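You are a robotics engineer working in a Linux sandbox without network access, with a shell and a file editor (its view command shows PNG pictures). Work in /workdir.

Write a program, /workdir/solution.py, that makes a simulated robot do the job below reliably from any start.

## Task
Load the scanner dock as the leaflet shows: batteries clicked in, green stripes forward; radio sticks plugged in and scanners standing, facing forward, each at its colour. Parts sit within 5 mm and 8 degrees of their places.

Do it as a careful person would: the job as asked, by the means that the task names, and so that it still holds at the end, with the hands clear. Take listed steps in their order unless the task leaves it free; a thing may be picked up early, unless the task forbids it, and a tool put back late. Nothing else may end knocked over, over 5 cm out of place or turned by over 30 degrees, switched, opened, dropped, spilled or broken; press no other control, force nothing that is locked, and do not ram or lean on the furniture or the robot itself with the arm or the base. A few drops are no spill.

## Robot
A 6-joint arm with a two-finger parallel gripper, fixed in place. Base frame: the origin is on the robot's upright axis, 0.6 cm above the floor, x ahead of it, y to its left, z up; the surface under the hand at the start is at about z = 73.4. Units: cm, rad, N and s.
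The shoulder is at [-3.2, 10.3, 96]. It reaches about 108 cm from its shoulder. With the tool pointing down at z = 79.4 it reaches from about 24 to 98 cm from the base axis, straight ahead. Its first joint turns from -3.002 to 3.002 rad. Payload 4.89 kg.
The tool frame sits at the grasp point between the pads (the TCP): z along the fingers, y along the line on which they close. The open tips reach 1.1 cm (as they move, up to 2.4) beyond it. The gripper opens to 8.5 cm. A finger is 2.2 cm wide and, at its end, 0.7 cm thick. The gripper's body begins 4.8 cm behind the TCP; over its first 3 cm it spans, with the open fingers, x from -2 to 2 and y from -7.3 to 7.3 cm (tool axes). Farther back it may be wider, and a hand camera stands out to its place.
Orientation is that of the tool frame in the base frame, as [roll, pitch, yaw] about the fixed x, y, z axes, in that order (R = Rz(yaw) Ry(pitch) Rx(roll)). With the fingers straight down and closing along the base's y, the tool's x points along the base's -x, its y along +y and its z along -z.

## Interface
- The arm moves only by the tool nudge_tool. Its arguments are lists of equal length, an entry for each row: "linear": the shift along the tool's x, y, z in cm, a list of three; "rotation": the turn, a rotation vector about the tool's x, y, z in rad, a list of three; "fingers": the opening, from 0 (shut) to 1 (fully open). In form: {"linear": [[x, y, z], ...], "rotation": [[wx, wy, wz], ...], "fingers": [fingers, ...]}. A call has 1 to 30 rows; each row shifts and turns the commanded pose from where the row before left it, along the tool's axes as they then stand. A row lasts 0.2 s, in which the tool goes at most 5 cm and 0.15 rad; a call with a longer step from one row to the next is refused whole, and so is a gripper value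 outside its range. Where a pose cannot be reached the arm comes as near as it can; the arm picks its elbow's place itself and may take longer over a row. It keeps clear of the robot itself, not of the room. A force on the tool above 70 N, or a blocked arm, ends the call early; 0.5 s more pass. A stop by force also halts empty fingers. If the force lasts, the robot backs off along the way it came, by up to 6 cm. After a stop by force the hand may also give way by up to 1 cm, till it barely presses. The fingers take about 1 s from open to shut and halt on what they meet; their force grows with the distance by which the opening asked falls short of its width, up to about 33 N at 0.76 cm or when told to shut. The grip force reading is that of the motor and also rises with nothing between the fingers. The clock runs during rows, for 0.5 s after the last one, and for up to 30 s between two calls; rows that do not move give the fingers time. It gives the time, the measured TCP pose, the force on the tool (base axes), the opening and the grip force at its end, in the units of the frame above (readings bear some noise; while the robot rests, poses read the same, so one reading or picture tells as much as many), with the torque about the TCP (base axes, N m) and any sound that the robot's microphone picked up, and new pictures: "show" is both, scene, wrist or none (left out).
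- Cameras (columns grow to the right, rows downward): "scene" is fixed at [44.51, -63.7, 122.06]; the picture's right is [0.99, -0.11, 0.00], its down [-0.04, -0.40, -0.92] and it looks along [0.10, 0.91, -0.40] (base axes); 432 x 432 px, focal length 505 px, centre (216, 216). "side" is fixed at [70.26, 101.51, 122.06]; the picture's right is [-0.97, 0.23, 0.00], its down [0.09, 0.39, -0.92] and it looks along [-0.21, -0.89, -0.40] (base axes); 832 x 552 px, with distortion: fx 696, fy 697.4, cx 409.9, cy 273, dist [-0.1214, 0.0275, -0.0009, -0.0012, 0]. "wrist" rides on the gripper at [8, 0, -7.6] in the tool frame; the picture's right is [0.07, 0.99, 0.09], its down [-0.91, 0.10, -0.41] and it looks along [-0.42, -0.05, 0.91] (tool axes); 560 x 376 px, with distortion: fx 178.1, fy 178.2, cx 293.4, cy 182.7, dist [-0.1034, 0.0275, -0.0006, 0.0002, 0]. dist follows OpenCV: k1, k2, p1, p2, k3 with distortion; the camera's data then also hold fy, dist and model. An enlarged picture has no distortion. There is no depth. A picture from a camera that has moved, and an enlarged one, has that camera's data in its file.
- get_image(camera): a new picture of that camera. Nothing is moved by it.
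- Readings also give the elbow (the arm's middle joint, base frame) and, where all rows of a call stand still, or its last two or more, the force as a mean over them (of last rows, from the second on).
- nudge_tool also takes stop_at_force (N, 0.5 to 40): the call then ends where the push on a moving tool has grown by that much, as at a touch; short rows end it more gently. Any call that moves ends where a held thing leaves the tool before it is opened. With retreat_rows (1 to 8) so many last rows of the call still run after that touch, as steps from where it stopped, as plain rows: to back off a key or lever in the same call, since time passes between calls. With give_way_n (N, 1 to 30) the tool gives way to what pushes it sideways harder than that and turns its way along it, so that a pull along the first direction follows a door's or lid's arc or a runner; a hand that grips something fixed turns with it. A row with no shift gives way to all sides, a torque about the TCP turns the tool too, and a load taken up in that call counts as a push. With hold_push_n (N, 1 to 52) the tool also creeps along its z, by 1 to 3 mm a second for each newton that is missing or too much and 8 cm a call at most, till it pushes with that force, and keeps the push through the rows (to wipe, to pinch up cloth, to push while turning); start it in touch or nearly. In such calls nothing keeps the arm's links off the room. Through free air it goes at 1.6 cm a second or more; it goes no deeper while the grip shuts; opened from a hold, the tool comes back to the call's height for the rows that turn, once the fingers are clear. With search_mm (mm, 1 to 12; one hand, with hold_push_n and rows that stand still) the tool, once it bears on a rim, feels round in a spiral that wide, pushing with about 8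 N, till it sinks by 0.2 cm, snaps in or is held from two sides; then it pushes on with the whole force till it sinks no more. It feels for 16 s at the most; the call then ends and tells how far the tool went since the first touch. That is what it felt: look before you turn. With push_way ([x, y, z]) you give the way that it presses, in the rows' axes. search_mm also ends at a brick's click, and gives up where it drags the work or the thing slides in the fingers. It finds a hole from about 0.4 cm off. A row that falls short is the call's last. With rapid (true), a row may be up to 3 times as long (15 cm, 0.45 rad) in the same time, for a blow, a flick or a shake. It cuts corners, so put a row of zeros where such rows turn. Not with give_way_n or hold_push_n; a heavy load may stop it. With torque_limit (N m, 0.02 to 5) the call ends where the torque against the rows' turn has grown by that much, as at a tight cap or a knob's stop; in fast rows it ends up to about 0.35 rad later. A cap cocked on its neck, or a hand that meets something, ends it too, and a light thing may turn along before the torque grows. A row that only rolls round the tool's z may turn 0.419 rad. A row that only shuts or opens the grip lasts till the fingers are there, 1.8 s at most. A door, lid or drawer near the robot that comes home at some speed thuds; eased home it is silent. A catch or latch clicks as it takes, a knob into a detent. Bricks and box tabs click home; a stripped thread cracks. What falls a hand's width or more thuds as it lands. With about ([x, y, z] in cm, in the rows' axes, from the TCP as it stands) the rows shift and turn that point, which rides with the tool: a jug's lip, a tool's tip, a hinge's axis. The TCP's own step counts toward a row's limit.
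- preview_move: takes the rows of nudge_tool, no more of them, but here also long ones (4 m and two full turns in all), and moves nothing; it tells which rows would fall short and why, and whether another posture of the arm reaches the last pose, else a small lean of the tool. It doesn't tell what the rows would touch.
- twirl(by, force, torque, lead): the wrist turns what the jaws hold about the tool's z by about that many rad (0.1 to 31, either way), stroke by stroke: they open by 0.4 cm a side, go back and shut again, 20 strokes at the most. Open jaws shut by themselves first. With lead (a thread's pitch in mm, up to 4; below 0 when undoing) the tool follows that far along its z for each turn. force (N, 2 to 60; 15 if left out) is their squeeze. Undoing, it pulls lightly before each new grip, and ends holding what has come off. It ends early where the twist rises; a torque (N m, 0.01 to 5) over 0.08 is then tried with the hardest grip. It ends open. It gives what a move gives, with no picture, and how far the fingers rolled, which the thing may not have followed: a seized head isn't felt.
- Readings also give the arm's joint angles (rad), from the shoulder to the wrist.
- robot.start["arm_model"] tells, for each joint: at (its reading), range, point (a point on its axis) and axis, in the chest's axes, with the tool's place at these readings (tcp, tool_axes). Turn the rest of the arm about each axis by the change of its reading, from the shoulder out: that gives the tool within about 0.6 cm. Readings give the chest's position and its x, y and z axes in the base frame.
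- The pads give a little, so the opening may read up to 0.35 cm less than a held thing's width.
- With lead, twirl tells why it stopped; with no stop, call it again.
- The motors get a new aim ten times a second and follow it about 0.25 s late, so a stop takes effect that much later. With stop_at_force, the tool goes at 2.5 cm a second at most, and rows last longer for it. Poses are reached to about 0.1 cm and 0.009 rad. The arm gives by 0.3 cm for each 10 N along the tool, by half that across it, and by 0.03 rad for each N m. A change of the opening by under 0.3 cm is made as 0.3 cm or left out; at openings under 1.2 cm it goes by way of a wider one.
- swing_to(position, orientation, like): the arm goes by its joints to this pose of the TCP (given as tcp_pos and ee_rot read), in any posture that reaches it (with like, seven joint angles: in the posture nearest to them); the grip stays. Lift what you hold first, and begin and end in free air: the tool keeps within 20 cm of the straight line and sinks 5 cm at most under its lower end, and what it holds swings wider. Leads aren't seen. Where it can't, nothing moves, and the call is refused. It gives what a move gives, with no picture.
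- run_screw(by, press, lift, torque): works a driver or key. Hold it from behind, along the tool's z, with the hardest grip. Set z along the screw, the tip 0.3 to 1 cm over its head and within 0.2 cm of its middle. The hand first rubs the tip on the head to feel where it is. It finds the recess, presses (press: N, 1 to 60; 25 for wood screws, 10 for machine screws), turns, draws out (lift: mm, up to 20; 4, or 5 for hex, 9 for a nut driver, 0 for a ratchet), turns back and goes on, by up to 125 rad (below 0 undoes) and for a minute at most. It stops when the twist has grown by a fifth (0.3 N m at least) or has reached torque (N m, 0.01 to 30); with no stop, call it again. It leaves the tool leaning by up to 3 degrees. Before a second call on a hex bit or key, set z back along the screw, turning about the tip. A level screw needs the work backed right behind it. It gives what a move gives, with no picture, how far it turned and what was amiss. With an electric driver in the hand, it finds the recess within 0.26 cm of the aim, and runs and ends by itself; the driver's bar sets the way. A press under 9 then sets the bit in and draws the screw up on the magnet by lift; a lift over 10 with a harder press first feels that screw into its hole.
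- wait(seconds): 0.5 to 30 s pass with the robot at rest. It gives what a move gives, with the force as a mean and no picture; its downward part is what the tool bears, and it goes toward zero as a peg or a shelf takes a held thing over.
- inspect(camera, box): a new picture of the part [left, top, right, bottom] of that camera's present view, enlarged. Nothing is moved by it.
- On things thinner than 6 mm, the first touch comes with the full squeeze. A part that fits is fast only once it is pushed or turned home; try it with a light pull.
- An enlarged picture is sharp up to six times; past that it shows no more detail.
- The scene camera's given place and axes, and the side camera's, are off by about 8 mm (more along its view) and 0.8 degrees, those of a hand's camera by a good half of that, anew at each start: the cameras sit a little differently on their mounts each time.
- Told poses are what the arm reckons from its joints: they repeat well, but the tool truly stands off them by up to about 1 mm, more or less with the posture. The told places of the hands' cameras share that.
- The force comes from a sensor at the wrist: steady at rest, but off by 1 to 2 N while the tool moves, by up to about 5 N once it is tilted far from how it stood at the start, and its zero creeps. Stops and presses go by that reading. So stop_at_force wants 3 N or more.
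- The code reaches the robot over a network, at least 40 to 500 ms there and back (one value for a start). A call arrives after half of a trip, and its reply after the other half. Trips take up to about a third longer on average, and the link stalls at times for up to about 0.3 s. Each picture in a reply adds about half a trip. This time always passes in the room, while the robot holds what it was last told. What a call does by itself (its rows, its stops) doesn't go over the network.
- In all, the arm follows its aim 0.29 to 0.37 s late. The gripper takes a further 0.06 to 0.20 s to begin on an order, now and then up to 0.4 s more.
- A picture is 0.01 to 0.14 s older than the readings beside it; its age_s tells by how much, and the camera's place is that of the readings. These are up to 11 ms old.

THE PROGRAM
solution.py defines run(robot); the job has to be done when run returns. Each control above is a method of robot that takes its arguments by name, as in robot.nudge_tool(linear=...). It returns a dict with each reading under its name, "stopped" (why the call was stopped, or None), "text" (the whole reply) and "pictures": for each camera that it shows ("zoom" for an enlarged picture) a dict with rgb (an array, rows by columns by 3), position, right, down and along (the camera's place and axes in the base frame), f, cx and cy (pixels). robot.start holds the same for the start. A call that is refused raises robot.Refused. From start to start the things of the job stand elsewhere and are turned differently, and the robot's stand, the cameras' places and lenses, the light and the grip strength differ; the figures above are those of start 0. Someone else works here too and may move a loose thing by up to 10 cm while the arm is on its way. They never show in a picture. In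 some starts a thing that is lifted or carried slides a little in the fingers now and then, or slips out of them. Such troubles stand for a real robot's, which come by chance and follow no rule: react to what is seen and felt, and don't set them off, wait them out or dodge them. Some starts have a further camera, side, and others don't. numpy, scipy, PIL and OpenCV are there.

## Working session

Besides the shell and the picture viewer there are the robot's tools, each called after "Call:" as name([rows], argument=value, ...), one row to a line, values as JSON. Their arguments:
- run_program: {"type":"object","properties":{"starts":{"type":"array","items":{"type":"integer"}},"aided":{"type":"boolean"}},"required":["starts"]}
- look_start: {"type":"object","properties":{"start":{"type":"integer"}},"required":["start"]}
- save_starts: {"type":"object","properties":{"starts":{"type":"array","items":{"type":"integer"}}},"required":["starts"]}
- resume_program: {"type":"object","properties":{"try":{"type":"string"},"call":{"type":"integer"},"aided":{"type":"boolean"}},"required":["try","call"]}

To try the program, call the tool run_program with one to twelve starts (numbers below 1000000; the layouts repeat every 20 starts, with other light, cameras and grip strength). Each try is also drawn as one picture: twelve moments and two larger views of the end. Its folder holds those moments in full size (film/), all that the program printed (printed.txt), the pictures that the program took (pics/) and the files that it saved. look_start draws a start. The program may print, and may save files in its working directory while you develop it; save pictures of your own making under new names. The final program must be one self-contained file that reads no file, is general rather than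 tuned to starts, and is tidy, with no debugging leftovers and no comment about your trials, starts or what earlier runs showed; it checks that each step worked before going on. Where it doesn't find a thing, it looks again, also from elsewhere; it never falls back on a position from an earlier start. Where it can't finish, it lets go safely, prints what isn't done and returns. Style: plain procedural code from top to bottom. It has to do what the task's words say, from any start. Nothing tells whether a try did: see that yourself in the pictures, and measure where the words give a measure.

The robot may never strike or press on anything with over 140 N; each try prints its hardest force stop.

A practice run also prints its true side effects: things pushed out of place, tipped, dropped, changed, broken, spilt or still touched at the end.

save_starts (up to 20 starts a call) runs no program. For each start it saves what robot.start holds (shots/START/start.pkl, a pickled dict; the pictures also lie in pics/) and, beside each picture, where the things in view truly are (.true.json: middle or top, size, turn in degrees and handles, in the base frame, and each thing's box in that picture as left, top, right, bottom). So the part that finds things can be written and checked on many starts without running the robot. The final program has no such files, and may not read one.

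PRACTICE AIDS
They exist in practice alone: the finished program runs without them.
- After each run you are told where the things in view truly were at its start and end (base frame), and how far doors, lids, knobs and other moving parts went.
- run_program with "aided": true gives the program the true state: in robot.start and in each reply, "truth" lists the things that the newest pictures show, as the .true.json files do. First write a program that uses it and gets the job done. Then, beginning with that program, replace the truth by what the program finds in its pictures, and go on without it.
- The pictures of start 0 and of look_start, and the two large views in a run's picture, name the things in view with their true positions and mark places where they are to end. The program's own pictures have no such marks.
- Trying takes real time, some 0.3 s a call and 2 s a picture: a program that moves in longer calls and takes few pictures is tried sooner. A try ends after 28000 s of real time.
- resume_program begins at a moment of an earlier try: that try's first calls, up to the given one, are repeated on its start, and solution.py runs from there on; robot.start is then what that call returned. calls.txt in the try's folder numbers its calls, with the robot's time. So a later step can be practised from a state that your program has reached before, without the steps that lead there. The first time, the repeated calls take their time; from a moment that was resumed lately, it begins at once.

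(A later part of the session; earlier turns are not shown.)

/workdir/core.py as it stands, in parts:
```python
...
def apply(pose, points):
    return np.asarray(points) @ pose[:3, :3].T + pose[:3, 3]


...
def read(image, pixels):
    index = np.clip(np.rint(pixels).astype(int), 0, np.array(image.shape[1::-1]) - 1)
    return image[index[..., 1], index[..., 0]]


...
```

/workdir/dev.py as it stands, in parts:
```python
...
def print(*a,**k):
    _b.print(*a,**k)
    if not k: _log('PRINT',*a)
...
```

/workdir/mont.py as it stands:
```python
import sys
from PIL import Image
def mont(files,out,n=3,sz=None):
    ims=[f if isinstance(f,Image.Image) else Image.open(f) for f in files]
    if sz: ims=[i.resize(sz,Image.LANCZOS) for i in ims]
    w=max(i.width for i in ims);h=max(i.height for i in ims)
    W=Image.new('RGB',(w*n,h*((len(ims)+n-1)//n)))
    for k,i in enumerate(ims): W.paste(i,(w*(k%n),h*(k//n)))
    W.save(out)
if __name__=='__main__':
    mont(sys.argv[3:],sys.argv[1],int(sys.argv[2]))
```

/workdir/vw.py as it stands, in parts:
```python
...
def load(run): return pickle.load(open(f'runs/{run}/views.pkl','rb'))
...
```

```bash
cd /workdir && cut -c1-170 runs/017_start14/out.txt | awk '/examine blue stick|examine yellow stick/{f=1} /scanner/{f=0} f' | head -150
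```

```text
 213.4 examine yellow stick True True pic34 sup[0.78] [ 52.25 -52.66  77.96] yaw -137.4 tilt 1.9 ERR [ 0.05 -0.06 -0.04] yaw 179.6 truetilt 0 seat 41.46 1.299
 213.4    plan pitch 0 width 1.1 open 3.5 dock [-5.5 -3.6  2.3] [[23.2, 1.3, 0.0, 0.0], [17.4, 0.1, 0.0, 0.0]]
 224.1    picked pic35 sup[0.74] 1.08 [ 0.03 -0.    4.93] [-0.1  0. ]
 230.2    grip pic36 sup[0.58, 0.58, 0.6, 0.51, 0.53] [-0.04  0.03  4.99] [ 1.  -0.3] [ 77.96 -20.21  83.49] yaw -31.9 tilt 1.3 ERR [ 0.06 -0.01 -0.01] yaw -179.9 truetil
 230.2    hover pic37 sup[0.96] [ 78.19 -26.73  78.17] yaw -121.8 tilt 0.0 ERR [ 0.09  0.07 -0.03] yaw 0.2 truetilt 0
 235.2       rows {'stop_at_force': 5} [78.1, -20.23, 82.87] [0.0, -0.6, 0.7] 1.08 ['TOUCH'] [-0.06 -0.01] h=0.71
 236.7       rows {'hold_push_n': 9} [78.08, -20.22, 82.79] [-1.8, 0.5, 8.9] 1.08 [] [-0.04 -0.02] h=0.63
 238.2       rows {'hold_push_n': 18} [78.1, -20.22, 82.53] [-3.2, 1.5, 16.6] 1.08 [] [-0.06 -0.01] h=0.37
 239.7       rows {'hold_push_n': 27} [78.06, -20.22, 82.13] [-7.7, 2.7, 26.5] 1.08 ['heard: snap'] [-0.05 -0.01] h=-0.03
 239.7    inserted True h=-0.03
 251.9 examine yellow stick True True pic39 sup[0.89] [ 78.04 -20.19  79.68] yaw -31.6 tilt 0.3 ERR [ 0.04  0.01 -0.02] yaw -179.6 truetilt 0 seat 0.07 0.007
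 260.4 examine blue stick True True pic41 sup[0.75] [ 57.42 -47.86  77.98] yaw -137.3 tilt 2.2 ERR [ 0.02  0.04 -0.02] yaw 179.7 truetilt 0 seat 23.66 1.302
 260.4    plan pitch 0 width 1.1 open 3.5 dock [ 5.5 -3.6  2.3] [[21.1, 1.5, 0.0, 0.0], [19.6, -0.0, 0.0, 0.0]]
 274.9    picked pic42 sup[0.74] 1.08 [-0.05 -0.    4.79] [0.2 0. ]
 280.8    grip pic43 sup[0.49, 0.55, 0.72, 0.82, 0.74] [0.05 0.01 5.37] [-10.7  -0. ] [ 72.53 -29.66  82.83] yaw -31.8 tilt 11.0 ERR [ 0.33 -0.16 -0.57] yaw -179.8 trueti
 280.8    hover pic44 sup[0.9] [ 78.13 -26.73  78.2 ] yaw -121.8 tilt 0.0 ERR [0.03 0.07 0.  ] yaw 0.2 truetilt 0
 286.4       rows {'stop_at_force': 5} [71.4, -29.04, 82.52] [0.1, -1.1, -0.3] 1.08 ['TOUCH'] [-0.07 -0.01] h=0.05
 287.9       rows {'hold_push_n': 9} [71.38, -29.04, 82.43] [0.3, -1.6, 7.8] 1.08 [] [-0.09 -0.03] h=-0.04
 289.4       rows {'hold_push_n': 18} [71.4, -29.02, 82.37] [-1.8, -0.7, 18.1] 1.08 [] [-0.11 -0.  ] h=-0.10
 290.9       rows {'hold_push_n': 27} [71.39, -29.01, 82.37] [-4.0, 0.7, 27.6] 1.08 [] [-0.1 -0. ] h=-0.09
 290.9    grip pic45 sup[0.89, 0.89, 0.91, 0.87, 0.85] [-0.01  0.01  5.34] [-11.3  -0.1] [ 72.3  -29.58  79.59] yaw -31.9 tilt 0.3 ERR [ 0.5  -0.28 -0.41] yaw -179.9 true
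 290.9    inserted False h=-0.06
 300.3 examine blue stick True True pic47 sup[0.56, '..', 0.84] [ 71.85 -29.3   80.01] yaw -33.1 tilt 11.3 ERR [ 0.05 -0.    0.01] yaw 178.9 truetilt 11 seat 0.52 0.198
 300.3    plan pitch 0 width 1.1 open 3.5 dock [ 5.5 -3.6  2.3] [[25.3, -0.0, 0.0, 0.0], [19.7, -0.1, 0.0, 0.0]]
 312.1    picked pic48 sup[0.85] 1.08 [ 0.04 -0.    4.86] [-0.2  0. ]
 315.3    grip pic49 sup[0.47, 0.6, 0.75, 0.75, 0.62] [-0.   -0.02  5.26] [-6.8  0.1] [ 72.44 -29.77  83.13] yaw -31.9 tilt 6.5 ERR [ 0.24 -0.17 -0.47] yaw -179.9 truetil
 315.3    hover pic50 sup[0.92] [ 78.13 -26.75  78.2 ] yaw -121.8 tilt 0.0 ERR [ 0.03  0.05 -0.  ] yaw 0.2 truetilt 0
 320.8       rows {'stop_at_force': 5} [71.73, -29.25, 82.74] [-0.5, -1.2, 0.5] 1.08 ['TOUCH'] [-0.1 -0. ] h=0.32
 322.2       rows {'hold_push_n': 9} [71.74, -29.26, 82.55] [-1.0, -0.5, 7.5] 1.08 [] [-0.13 -0.01] h=0.13
 323.8       rows {'hold_push_n': 18} [71.74, -29.26, 82.27] [-1.4, -0.7, 14.6] 1.08 [] [-0.15 -0.01] h=-0.15
 325.2       rows {'hold_push_n': 27} [71.74, -29.26, 82.27] [-4.0, 0.9, 26.1] 1.08 [] [-0.15 -0.01] h=-0.15
 325.2    grip pic51 sup[0.43, 0.43, 0.46, 0.57, 0.63] [0.01 0.   5.41] [-10.9   0. ] [ 72.45 -29.68  79.34] yaw -32.0 tilt 3.8 ERR [ 0.45 -0.28 -0.56] yaw -180.0 truetil
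 332.0       rows {'stop_at_force': 5} [71.56, -29.35, 82.92] [-2.4, -2.2, -13.3] 1.08 ['TOUCH'] [-0.03 -0.22] h=0.50
 333.5       rows {'hold_push_n': 9} [71.66, -29.31, 82.94] [-1.3, -0.8, -0.3] 1.08 [] [-0.21 -0.12] h=0.54
 335.0       rows {'hold_push_n': 18} [71.59, -29.33, 82.81] [-2.3, -0.7, 2.8] 1.08 [] [-0.14 -0.19] h=0.40
 336.5       rows {'hold_push_n': 27} [71.54, -29.38, 82.8] [-4.8, 0.0, 11.9] 1.08 [] [-0.14 -0.26] h=0.40
 336.5    grip pic52 sup[0.56, 0.52, 0.66, 0.56, 0.74] [0.03 0.02 5.42] [-11.3   0. ] [ 72.29 -29.84  79.88] yaw -31.8 tilt 3.3 ERR [ 0.49 -0.24 -0.52] yaw -179.8 truetil
 342.2       rows {'stop_at_force': 5} [71.81, -29.22, 82.96] [-0.3, -0.1, 0.5] 1.08 ['TOUCH'] [-0.18  0.06] h=0.54
 343.7       rows {'hold_push_n': 9} [71.81, -29.22, 82.96] [-1.8, 1.0, 8.0] 1.08 [] [-0.18  0.06] h=0.54
 345.2       rows {'hold_push_n': 18} [71.81, -29.22, 82.96] [-3.9, 2.4, 18.3] 1.08 [] [-0.19  0.06] h=0.54
 345.2    grip pic53 sup[0.56, 0.56, 0.7, 0.67, 0.69] [-0.02  0.    5.27] [-7.3  0.2] [ 72.4  -29.57  80.18] yaw -31.7 tilt 0.2 ERR [ 0.4  -0.17 -0.42] yaw -179.7 truetil
 350.1    grip pic54 sup[0.64, 0.64, 0.75, 0.58, 0.75] [0.01 0.   5.24] [-7.5  0.1] [ 72.23 -29.57  83.55] yaw -32.2 tilt 0.6 ERR [ 0.33 -0.17 -0.45] yaw 179.8 truetilt 6
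 350.1    hover pic55 sup[0.92] [ 77.89 -26.84  78.19] yaw -121.3 tilt 0.0 ERR [-0.01  0.06 -0.01] yaw 0.7 truetilt 0
 355.5       rows {'stop_at_force': 5} [71.44, -29.36, 82.61] [-0.3, -1.3, -2.7] 1.08 ['TOUCH'] [-0.1  -0.01] h=0.23
 357.0       rows {'hold_push_n': 9} [71.43, -29.36, 82.5] [-1.1, -1.1, 9.1] 1.08 [] [-0.12 -0.02] h=0.12
 358.5       rows {'hold_push_n': 18} [71.47, -29.37, 82.32] [-2.2, 0.4, 16.0] 1.08 [] [-0.16 -0.  ] h=-0.06
 360.0       rows {'hold_push_n': 27} [71.47, -29.37, 82.31] [-4.5, 2.1, 26.4] 1.08 [] [-0.17 -0.01] h=-0.07
 360.0    grip pic56 sup[0.57, 0.57, 0.67, 0.7, 0.57] [0.05 0.   5.27] [-8.3  0.1] [ 72.08 -29.74  79.54] yaw -31.2 tilt 0.2 ERR [ 0.38 -0.24 -0.46] yaw 179.8 truetilt 7
 360.0    inserted False h=-0.10
 369.1 examine blue stick True True pic58 sup[0.75, '..', 0.78] [ 71.72 -29.54  79.95] yaw -30.8 tilt 5.6 ERR [ 0.02 -0.04 -0.05] yaw -179.8 truetilt 7 seat 0.42 0.098
 369.1    plan pitch 0 width 1.1 open 3.5 dock [ 5.5 -3.6  2.3] [[22.7, -0.1, 0.0, 0.0], [19.8, -0.1, 0.0, 0.0]]
 380.9    picked pic59 sup[0.91] 1.12 [0.07 0.   4.9 ] [-0.1 -0. ]
 384.0    grip pic60 sup[0.68, 0.67, 0.55, 0.74, 0.72] [0.13 0.02 4.96] [-1.5  0.2] [ 71.97 -29.69  83.41] yaw -31.3 tilt 1.4 ERR [-0.03  0.11 -0.09] yaw 179.7 truetilt 1
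 384.0    hover pic61 sup[0.93] [ 77.89 -26.82  78.19] yaw -121.3 tilt 0.1 ERR [-0.01  0.08 -0.01] yaw 0.7 truetilt 0
 388.9       rows {'stop_at_force': 5} [71.98, -29.68, 82.93] [-0.1, -0.4, -0.4] 1.08 ['TOUCH'] [-0.04  0.01] h=0.78
 390.3       rows {'hold_push_n': 9} [71.98, -29.68, 82.93] [-2.6, 1.2, 9.9] 1.08 [] [-0.05  0.01] h=0.78
 391.8       rows {'hold_push_n': 18} [71.98, -29.67, 82.93] [-4.5, 2.3, 17.9] 1.08 [] [-0.06  0.02] h=0.78
 391.8    grip pic62 sup[0.57, 0.57, 0.67, 0.83, 0.85] [-1.12 -0.05  6.39] [19.5  0.1] [ 72.32 -29.92  78.85] yaw -31.4 tilt 21.7 ERR [ 0.32 -0.22 -1.65] yaw 179.6 trueti
 397.1    grip pic63 sup[0.68, 0.68, 0.65, 0.63, 0.72] [-1.18 -0.02  6.55] [18.7  0. ] [ 71.85 -29.57  78.74] yaw -31.5 tilt 0.4 ERR [-0.15  0.13 -1.86] yaw 179.5 truetil
 403.0    grip pic64 sup[0.72, 0.72, 0.46, 0.68, 0.62] [-1.16  0.02  6.53] [18.7 -0. ] [ 72.04 -29.65  78.75] yaw -31.0 tilt 1.0 ERR [-0.26  0.15 -1.85] yaw 180.0 truetil
 407.4    grip pic65 sup[0.67, 0.67, 0.54, 0.58, 0.57] [-1.24 -0.03  6.65] [18.9  0.1] [ 72.   -29.7   83.29] yaw -31.6 tilt 0.4 ERR [-0.2   0.1  -1.91] yaw 179.4 truetil
 407.4    hover pic66 sup[0.79] [ 77.88 -26.83  78.18] yaw -121.4 tilt 0.1 ERR [-0.02  0.07 -0.02] yaw 0.6 truetilt 0
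 413.2    grip pic67 sup[0.81, 0.81, 0.69, 0.52, 0.64] [-1.16  0.05  6.61] [18.4  0.2] [ 71.96 -29.6   78.93] yaw -31.5 tilt 0.8 ERR [-0.14  0.2  -1.87] yaw 179.5 truetil
 419.0    grip pic68 sup[0.71, 0.71, 0.71, 0.68, 0.65] [-1.2   0.01  6.65] [18.2 -0.1] [ 71.67 -29.48  78.89] yaw -31.5 tilt 0.6 ERR [-0.13  0.12 -1.91] yaw -179.5 trueti
 424.9    grip pic69 sup[0.76, 0.76, 0.72, 0.72, 0.68] [-1.22  0.01  6.66] [18.1  0.1] [ 72.17 -29.77  78.83] yaw -31.5 tilt 0.6 ERR [-0.13  0.13 -1.97] yaw -179.5 trueti
 429.3    grip pic70 sup[0.67, 0.67, 0.59, 0.78, 0.54] [-1.2  -0.01  6.62] [18.4  0.1] [ 71.99 -29.67  83.5 ] yaw -31.5 tilt 0.4 ERR [-0.11  0.13 -2.  ] yaw -179.5 trueti
 429.3    hover pic71 sup[0.8] [ 77.88 -26.82  78.2 ] yaw -121.4 tilt 0.1 ERR [-0.02  0.08  0.  ] yaw 0.6 truetilt 0
 435.3    grip pic72 sup[0.71, 0.71, 0.69, 0.76, 0.72] [-1.19 -0.02  6.64] [18.2  0. ] [ 71.93 -29.61  78.89] yaw -31.1 tilt 0.5 ERR [-0.17  0.09 -1.91] yaw 179.9 truetil
 441.1    grip pic73 sup[0.71, 0.71, 0.69, 0.68, 0.76] [-1.14  0.01  6.64] [18.   0.1] [ 72.12 -29.32  78.86] yaw -31.3 tilt 0.4 ERR [-0.18  0.08 -1.94] yaw 179.7 truetil
 446.8    grip pic74 sup[0.76, 0.74, 0.74, 0.76, 0.68] [-1.17 -0.01  6.61] [18.3 -0. ] [ 71.8  -29.87  78.96] yaw -31.3 tilt 0.1 ERR [-0.1   0.13 -1.94] yaw 179.7 truetil
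 451.2    grip pic75 sup[0.65, 0.67, 0.59, 0.57, 0.76] [-1.15  0.    6.61] [18.3  0.1] [ 71.95 -29.56  83.57] yaw -31.8 tilt 0.4 ERR [-0.15  0.14 -1.93] yaw -179.8 trueti
 451.2    hover pic76 sup[0.77] [ 77.87 -26.82  78.21] yaw -121.4 tilt 0.1 ERR [-0.03  0.08  0.01] yaw 0.6 truetilt 0
 456.9    grip pic77 sup[0.64, 0.64, 0.68, 0.71, 0.65] [-1.17  0.03  6.59] [18.  0.] [ 71.94 -29.57  78.94] yaw -31.3 tilt 0.3 ERR [-0.16  0.13 -1.96] yaw 179.7 truetilt 
 462.8    grip pic78 sup[0.62, 0.62, 0.64, 0.62, 0.6] [-1.13 -0.    6.6 ] [18.  -0.1] [ 71.58 -29.46  78.92] yaw -31.3 tilt 0.4 ERR [-0.12  0.14 -1.88] yaw 179.7 truetilt
 468.8    grip pic79 sup[0.69, 0.67, 0.67, 0.74, 0.65] [-1.14  0.01  6.59] [17.9  0. ] [ 72.33 -29.84  78.96] yaw -31.3 tilt 0.4 ERR [-0.17  0.06 -1.84] yaw 179.7 truetil
 480.1 PRINT blue stick: it would not go in
 485.9 examine blue stick False True pic81 sup[0.24, '..', 0.38] [ 71.94 -29.64  79.65] yaw -31.4 tilt 0.1 ERR [-2.46  1.26  0.55] yaw 4.6 truetilt 90 seat 0.00 0.000
 493.4 find dock True [0.78, 0.68] pic83 sup[0.87, 0.88] [ 77.91 -26.83  78.21] yaw -121.3 tilt 0.1 ERR [0.01 0.07 0.01] yaw 0.7 truetilt 0
 500.1 examine blue stick False True pic85 sup[0.26, '..', 0.34] [ 71.98 -29.66  79.65] yaw -31.3 tilt 0.1 ERR [-2.42  1.24  0.55] yaw 4.7 truetilt 90 seat 0.00 0.000
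 506.6 fallen 2 0.81 pic87 sup[0.73, '..', 0.76] [ 74.59 -30.96  78.83] yaw 143.6 tilt 78.9 ERR [ 0.19 -0.06 -0.27] yaw 179.6 truetilt 90 cpu 44
 520.1 examine blue stick True True pic89 sup[0.79] [ 74.39 -30.83  79.12] yaw -67.9 tilt 90.4 ERR [-0.01  0.07  0.02] yaw -31.9 truetilt 90 seat 2.74 1.582
 520.1    plan pitch -75 width 1.1 open 3.5 tray [ 3.8 -1.2  3.6] [[22.9, -0.2, 0.0, 0.0], [22.9, 0.6, 0.1, 0.0]]
 543.9    picked pic90 sup[0.87] 1.12 [3.33 0.   1.02] [-55.3  -0. ]
 551.3    grip pic91 sup[0.83, 0.83, 0.87, 0.83, 0.83] [ 3.39 -0.05  0.89] [-55.1   0. ] [ 53.2  -56.59  81.58] yaw -100.9 tilt 90.8 ERR [0.   0.11 0.08] yaw 137.1 trueti
 551.3    hover pic91 sup[] [ 56.93 -52.5   76.18] yaw -137.1 tilt 0.0 ERR [ 0.03 -0.   -0.02] yaw -0.1 truetilt 0
 555.8       rows {'stop_at_force': 5} [53.26, -57.26, 80.4] [-0.3, -0.4, 1.0] 1.08 ['TOUCH'] [-0.01  0.  ] h=0.14
 555.8    inserted False h=0.14
 561.9 examine blue stick True True pic93 sup[0.66, '..', 0.66] [ 53.34 -56.82  78.57] yaw -172.2 tilt 90.3 ERR [ 0.04 -0.02  0.07] yaw 67.8 truetilt 90 seat 32.96 1.820
 561.9    plan pitch 60 width 1.1 open 3.5 tray [ 3.5 -3.   0.6] [[6.2, -2.8, 0.2, 0.8], [16.0, 0.7, 0.8, 0.0]]
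 584.2    picked pic94 sup[0.86] 1.08 [-3.01  0.    4.  ] [49.6 -0. ]
 596.1    grip pic95 sup[0.47, 0.43, 0.51, 0.49, 0.43] [-3.06 -0.    4.11] [49.9 -0. ] [ 52.36 -52.64  82.88] yaw -137.1 tilt 0.7 ERR [ 0.06  0.06 -0.02] yaw 0.9 truetilt
 596.1    hover pic96 sup[0.88] [ 56.94 -52.5   76.18] yaw -136.8 tilt 0.0 ERR [ 0.04  0.   -0.02] yaw 0.2 truetilt 0
 603.0       rows {'stop_at_force': 5} [50.87, -54.1, 80.18] [0.1, -3.4, -1.9] 1.08 ['TOUCH'] [0.04 0.01] h=0.03
 603.0    inserted False h=0.03
 612.9 examine blue stick True True pic98 sup[0.78] [ 52.45 -52.78  77.96] yaw -136.6 tilt 2.0 ERR [ 0.05 -0.08 -0.04] yaw 0.4 truetilt 1 seat 30.31 1.304
 612.9    plan pitch 0 width 1.1 open 3.5 dock [ 5.5 -3.6  2.3] [[22.9, 1.3, 0.0, 0.0], [19.8, -0.1, 0.0, 0.0]]
 623.6    picked pic99 sup[0.58] 1.08 [0.08 0.   4.88] [-0.2 -0. ]
 629.5    grip pic100 sup[0.72, 0.72, 0.77, 0.74, 0.75] [ 0.01 -0.03  4.93] [ 1.1 -0.3] [ 71.98 -29.75  83.62] yaw -31.0 tilt 1.4 ERR [-0.02 -0.05  0.02] yaw 0.0 truetilt
 629.5    hover pic101 sup[0.93] [ 77.88 -26.84  78.2 ] yaw -121.3 tilt 0.1 ERR [-0.02  0.06  0.  ] yaw 0.7 truetilt 0
 634.4       rows {'stop_at_force': 5} [72.08, -29.7, 82.79] [-0.8, -1.6, 0.9] 1.08 ['TOUCH'] [-0.02 -0.02] h=0.67
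 635.9       rows {'hold_push_n': 9} [72.08, -29.71, 82.74] [-2.6, -0.5, 7.8] 1.08 [] [-0.02 -0.03] h=0.62
 637.4       rows {'hold_push_n': 18} [72.06, -29.7, 82.09] [-2.1, 0.5, 8.5] 1.08 ['heard: snap'] [-0.   -0.02] h=-0.03
 637.4    inserted True h=-0.03
 646.0 examine blue stick True True pic103 sup[0.91] [ 71.98 -29.64  79.67] yaw -31.1 tilt 0.3 ERR [-0.02  0.06 -0.03] yaw -0.1 truetilt 0 seat 0.05 0.007
```

```bash
cd /workdir && cut -c1-200 runs/017_start15/out.txt | awk '$1<195' ; head -12 runs/017_start14/out.txt | cut -c1-200; python vw.py 017_start14 42:42 43:43 43:44 49:49 62:62 62:63
```

```text
   3.6 find dock False [0.18] pic0 sup[] 
   9.4 find dock False [None] pic1 sup[] 
  19.2 find dock True [0.77, 0.65] pic3 sup[0.93, 0.97] [ 77.21 -25.7   76.25] yaw 75.3 tilt 0.0 ERR [ 0.11  0.   -0.45] yaw -0.7 truetilt 0
  38.8 calib True pic8 sup[0.97, 0.97] [-0.23  0.14 -0.32] [-0.0035  0.0043 -0.0008] [ 77.16 -25.73  76.67] yaw 75.5 tilt 0.0 ERR [ 0.06 -0.03 -0.03] yaw -0.5 truetilt 0
  53.4 find tray True [0.48, 0.41, 0.83, 0.36] pic10 sup[0.88, 0.95] [ 60.19 -50.19  74.67] yaw -142.7 tilt 0.0 ERR [-0.01  0.01 -0.03] yaw -0.7 truetilt 0
  62.8 find holder True [0.76, 0.43, 0.72, 0.34] pic11 sup[0.9, 0.93] [100.22  -7.06  75.07] yaw -118.0 tilt 0.0 ERR [ 0.12 -0.06 -0.03] yaw -0.0 truetilt 0
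  77.7 examine battery 3 True True pic13 sup[0.93, 0.9] [ 57.7  -55.8   77.33] yaw -143.8 tilt 0.5 ERR [-0.    0.    0.03] yaw 0.2 truetilt 0 seat 29.82 2.457
  77.7    plan pitch 0 width 2.0 open 4.4 dock [-5.4  3.2  3.2] [[16.0, -1.6, 0.0, 0.0], [18.8, 1.2, 0.0, 0.0]]
  94.0    picked pic14 sup[0.9] 2.0 [0.02 0.   5.96] [-0. -0.]
 101.1    grip pic15 sup[0.78, 0.78, 0.82, 0.83, 0.83] [-0.   -0.03  5.99] [ 0.3 -0. ] [ 76.58 -31.22  85.46] yaw 75.4 tilt 0.4 ERR [-0.02 -0.02 -0.04] yaw 0.4 truetilt 0
 101.1    hover pic16 sup[0.93] [ 77.15 -25.74  76.67] yaw 75.5 tilt 0.0 ERR [ 0.05 -0.04 -0.03] yaw -0.5 truetilt 0
 101.1 !!! nudge_tool [72.75, -30.24, 88.3] stopped in row 3: the held thing left the tool; the commanded pose is now the measured one None
 107.7 PRINT battery 3: it slipped out of the fingers
 112.2 examine battery 3 False True pic18 sup[0.34, '..', 0.59] [ 72.7  -30.17  79.87] yaw 75.5 tilt 0.0 ERR [-6.    1.23  2.27] yaw -7.5 truetilt 90 seat 0.00 0.000
 121.7 find dock True [0.76, 0.72] pic20 sup[0.85, 0.86] [ 77.18 -25.76  76.67] yaw 75.5 tilt 0.0 ERR [ 0.08 -0.06 -0.03] yaw -0.5 truetilt 0
 129.6 examine battery 3 False True pic22 sup[0.3, '..', 0.63] [ 72.73 -30.19  79.87] yaw 75.5 tilt 0.0 ERR [-5.97  1.21  2.27] yaw -7.5 truetilt 90 seat 0.00 0.000
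 136.1 fallen 2 0.63 pic24 sup[0.74, '..', 0.74] [ 78.64 -31.31  77.63] yaw -97.0 tilt 89.5 ERR [-0.06  0.09  0.03] yaw -180.0 truetilt 90 cpu 30
 153.6 examine battery 3 True False pic26 sup[0.72, '..', 0.72] [ 78.68 -31.34  77.58] yaw -97.4 tilt 90.1 ERR [-0.02  0.06 -0.02] yaw 179.6 truetilt 90 seat 9.41 3.057
 153.6 PRINT found no way to grip the battery 3
 185.3 examine battery 2 True True pic28 sup[0.82, 0.88] [ 62.   -52.49  77.3 ] yaw -142.4 tilt 0.5 ERR [0.   0.01 0.  ] yaw -0.4 truetilt 0 seat 24.89 2.480
 185.3    plan pitch 0 width 2.0 open 4.4 dock [-5.4  3.2  3.2] [[15.4, -1.6, 0.0, 0.0], [18.7, 1.2, 0.0, 0.0]]
   2.6 find dock False [None] pic0 sup[] 
  10.5 find dock True [0.82, 0.87] pic2 sup[0.87, 0.98] [ 78.43 -26.54  78.19] yaw -121.4 tilt 0.0 ERR [ 0.33  0.26 -0.01] yaw 0.6 truetilt 0
  28.1 calib True pic7 sup[0.97, 0.97] [-0.19 -0.04 -0.08] [ 0.0034 -0.0029  0.0051] [ 78.15 -26.75  78.18] yaw -121.8 tilt 0.0 ERR [ 0.05  0.05 -0.02] yaw 0.2 truetilt 0
  33.6 find tray False [0.3, 0.25] pic8 sup[] 
  39.8 find holder True [0.39, 0.84, 0.37, 0.72] pic9 sup[0.89, 0.92] [99.37 -7.52 76.58] yaw -124.0 tilt 0.0 ERR [ 0.07  0.08 -0.02] yaw -0.0 truetilt 0
  49.9 find tray True [0.47, 0.81, 0.46, 0.83] pic11 sup[0.95, 0.95] [ 56.93 -52.5   76.18] yaw -137.1 tilt 0.0 ERR [ 0.03 -0.   -0.02] yaw -0.1 truetilt 0
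  56.9 examine battery 2 True True pic13 sup[0.81, 0.87] [ 58.92 -54.64  78.8 ] yaw -137.0 tilt 1.4 ERR [0.02 0.06 0.  ] yaw -0.0 truetilt 0 seat 28.99 0.268
  56.9    plan pitch 0 width 2.0 open 4.4 dock [5.4 3.2 3.2] [[15.4, 1.4, 0.0, 0.0], [12.5, 1.5, 0.0, 0.0]]
  72.0    picked pic14 sup[0.83] 2.0 [0.12 0.   5.95] [-0.1 -0. ]
  78.0    grip pic15 sup[0.82, 0.82, 0.82, 0.92, 0.67] [0.13 0.04 5.99] [-0.6 -0.3] [ 74.62 -30.86  86.88] yaw -122.0 tilt 0.7 ERR [ 0.02  0.04 -0.02] yaw 0.0 truetilt 1
  78.0    hover pic16 sup[0.94] [ 78.13 -26.76  78.14] yaw -121.8 tilt 0.0 ERR [ 0.03  0.04 -0.06] yaw 0.2 truetilt 0
  85.0       rows {'stop_at_force': 5} [77.96, -33.09, 84.93] [0.3, -1.2, -0.6] 2.0 ['TOUCH'] [-0.01 -0.01] h=0.90
```

View /workdir/v.png

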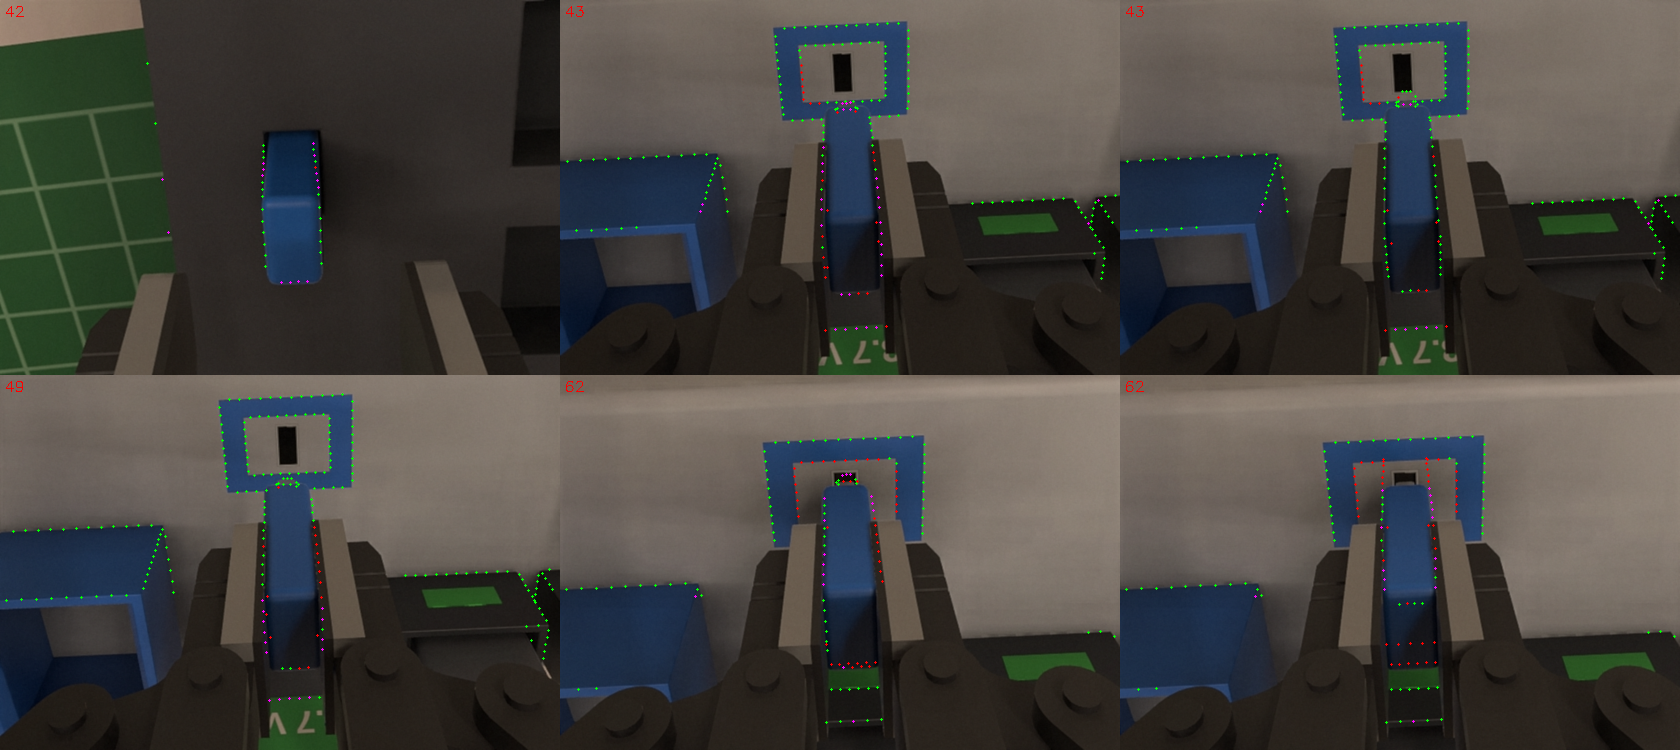

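```bash
cd /workdir && ls runs/*/views.pkl | tr '\n' ' '; nproc; cat > gripset.py <<'EOF'
from vw import *
import glob
from numpy.linalg import norm, inv
TN={'yellow stick':'yellow radio stick','blue stick':'blue radio stick','yellow scanner':'yellow stocktake scanner','blue scanner':'blue stocktake scanner'}
TC={'stick':(0,0,2.45),'battery':(0,0,3.3),'scanner':(0,-2.08,7.95)}
import re
out=[]
for f in sorted(glob.glob('runs/*/views.pkl')):
    run=f.split('/')[1]
    try: P=load(run)
    except Exception as e: print(run,e); continue
    idx=[int(m.group(1)) for m in re.finditer(r' grip pic(\d+)',open(f'runs/{run}/out.txt').read())]
    for i in idx:
        pic,snap,truth=P[i][:3]
        if not snap.get('held') or not truth: continue
        th=snap['things'][snap['held']]
        c=C.apply(th['pose'],TC[th['kind']])
        ts=[t for t in truth if t['name']==TN.get(th['name'],'scanner battery')]
        if not ts: continue
        t=min(ts,key=lambda t:norm(c-t['centre']))
        out.append((run,i,pic,snap,t))
print(len(out))
pickle.dump(out,open('gripset.pkl','wb'))
for run,i,pic,snap,t in out:
    th=snap['things'][snap['held']]; c=C.apply(th['pose'],TC[th['kind']]); e=(t['centre']-c)@snap['tool'][:3,:3]
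    tilt=np.degrees(np.arccos(min(1,th['pose'][2,2])))
    if abs(e[0])>0.17 or abs(e[2])>0.3 or abs(tilt-t['tilt'])>2.5: print(run,i,th['name'],np.round(e,2),'tilt %.0f true %s'%(tilt,t['tilt']),'inhand z %.2f'%th['in_hand'][2,3],'toolpitch %.0f'%np.degrees(np.arccos(-snap['tool'][2,2])))
EOF
python gripset.py
```

```text
runs/008_start3/views.pkl runs/012_start15/views.pkl runs/012_start4/views.pkl runs/012_start6/views.pkl runs/012_start9/views.pkl runs/014_start20/views.pkl runs/014_start21/views.pkl runs/014_start26/views.pkl runs/014_start34/views.pkl runs/014_start35/views.pkl runs/014_start39/views.pkl runs/015_start39/views.pkl runs/016_start23/views.pkl runs/017_start0/views.pkl runs/017_start1/views.pkl runs/017_start14/views.pkl runs/017_start15/views.pkl runs/017_start19/views.pkl runs/017_start6/views.pkl 2
146
012_start15 20 battery 2 [-0.02 -0.05  0.44] tilt 0 true 0 inhand z 6.06 toolpitch 1
012_start15 112 yellow scanner [-0.4   0.05  1.27] tilt 0 true 5 inhand z 14.14 toolpitch 15
012_start15 114 yellow scanner [-0.19  0.09 -0.42] tilt 0 true 2 inhand z 15.77 toolpitch 12
012_start4 36 yellow stick [ 0.18  0.06 -0.22] tilt 0 true 4 inhand z 5.03 toolpitch 4
012_start4 77 yellow scanner [-0.01  0.02  0.53] tilt 0 true 0 inhand z 14.19 toolpitch 0
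015_start39 48 blue stick [-0.03 -0.02  0.36] tilt 0 true 1 inhand z 4.85 toolpitch 0
015_start39 50 blue stick [ 0.23  0.01 -1.78] tilt 0 true 11 inhand z 5.71 toolpitch 0
017_start0 23 battery 2 [-0.07  0.04  0.49] tilt 0 true 1 inhand z 6.08 toolpitch 0
017_start0 30 battery 3 [ 0.04 -0.04  0.36] tilt 0 true 0 inhand z 6.03 toolpitch 0
017_start0 51 yellow scanner [0.05 0.04 0.37] tilt 0 true 0 inhand z 14.21 toolpitch 0
017_start0 58 blue scanner [-0.04  0.07  1.94] tilt 0 true 0 inhand z 14.28 toolpitch 0
017_start1 19 battery 3 [-0.05  0.06  0.66] tilt 0 true 1 inhand z 6.06 toolpitch 1
017_start1 33 battery 1 [ 0.05 -0.01  1.  ] tilt 0 true 1 inhand z 6.04 toolpitch 0
017_start1 47 blue stick [ 0.   -0.08  0.31] tilt 0 true 0 inhand z 4.88 toolpitch 0
017_start1 54 blue scanner [-0.   -0.02  0.5 ] tilt 0 true 0 inhand z 14.16 toolpitch 0
017_start14 45 blue stick [ 0.39 -0.03 -0.54] tilt 1 true 11 inhand z 5.37 toolpitch 12
017_start14 51 blue stick [ 0.3   0.03 -0.44] tilt 0 true 6 inhand z 5.26 toolpitch 7
017_start14 52 blue stick [ 0.3  -0.02 -0.41] tilt 1 true 7 inhand z 5.26 toolpitch 8
017_start14 53 blue stick [ 0.33 -0.04 -0.46] tilt 0 true 6 inhand z 5.26 toolpitch 7
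017_start14 54 blue stick [ 0.3  -0.01 -0.5 ] tilt 0 true 6 inhand z 5.26 toolpitch 7
017_start14 56 blue stick [ 0.38  0.01 -0.49] tilt 1 true 7 inhand z 5.24 toolpitch 8
017_start14 62 blue stick [-0.02 -0.05 -0.08] tilt 0 true 3 inhand z 4.96 toolpitch 2
017_start14 63 blue stick [ 0.36 -0.   -1.67] tilt 0 true 18 inhand z 6.39 toolpitch 19
017_start14 64 blue stick [ 0.29  0.06 -1.71] tilt 0 true 19 inhand z 6.39 toolpitch 20
017_start14 65 blue stick [ 0.29  0.04 -1.62] tilt 0 true 18 inhand z 6.39 toolpitch 20
017_start14 67 blue stick [ 0.47 -0.01 -1.88] tilt 0 true 18 inhand z 6.65 toolpitch 20
017_start14 68 blue stick [ 0.47  0.   -1.88] tilt 0 true 18 inhand z 6.65 toolpitch 19
017_start14 69 blue stick [ 0.46  0.   -1.91] tilt 0 true 18 inhand z 6.65 toolpitch 19
017_start14 70 blue stick [ 0.51 -0.03 -1.98] tilt 0 true 18 inhand z 6.65 toolpitch 19
017_start14 72 blue stick [ 0.43  0.01 -1.85] tilt 0 true 17 inhand z 6.62 toolpitch 19
017_start14 73 blue stick [ 0.48  0.05 -1.88] tilt 0 true 17 inhand z 6.62 toolpitch 19
017_start14 74 blue stick [ 0.5  -0.07 -1.89] tilt 0 true 18 inhand z 6.62 toolpitch 19
017_start14 75 blue stick [ 0.46 -0.02 -1.91] tilt 0 true 17 inhand z 6.62 toolpitch 18
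017_start14 77 blue stick [ 0.39  0.   -1.95] tilt 0 true 17 inhand z 6.61 toolpitch 18
017_start14 78 blue stick [ 0.43 -0.06 -1.85] tilt 0 true 17 inhand z 6.61 toolpitch 18
017_start14 79 blue stick [ 0.41  0.04 -1.82] tilt 0 true 17 inhand z 6.61 toolpitch 19
017_start15 55 yellow stick [-0.13  0.03  0.34] tilt 90 true 87 inhand z 3.97 toolpitch 30
017_start15 92 yellow scanner [0.05 0.   0.53] tilt 0 true 1 inhand z 14.12 toolpitch 15
017_start19 45 blue stick [ 0.34  0.03 -1.01] tilt 0 true 2 inhand z 5.79 toolpitch 3
017_start6 40 blue stick [ 0.4   0.06 -0.55] tilt 0 true 9 inhand z 5.45 toolpitch 9
```

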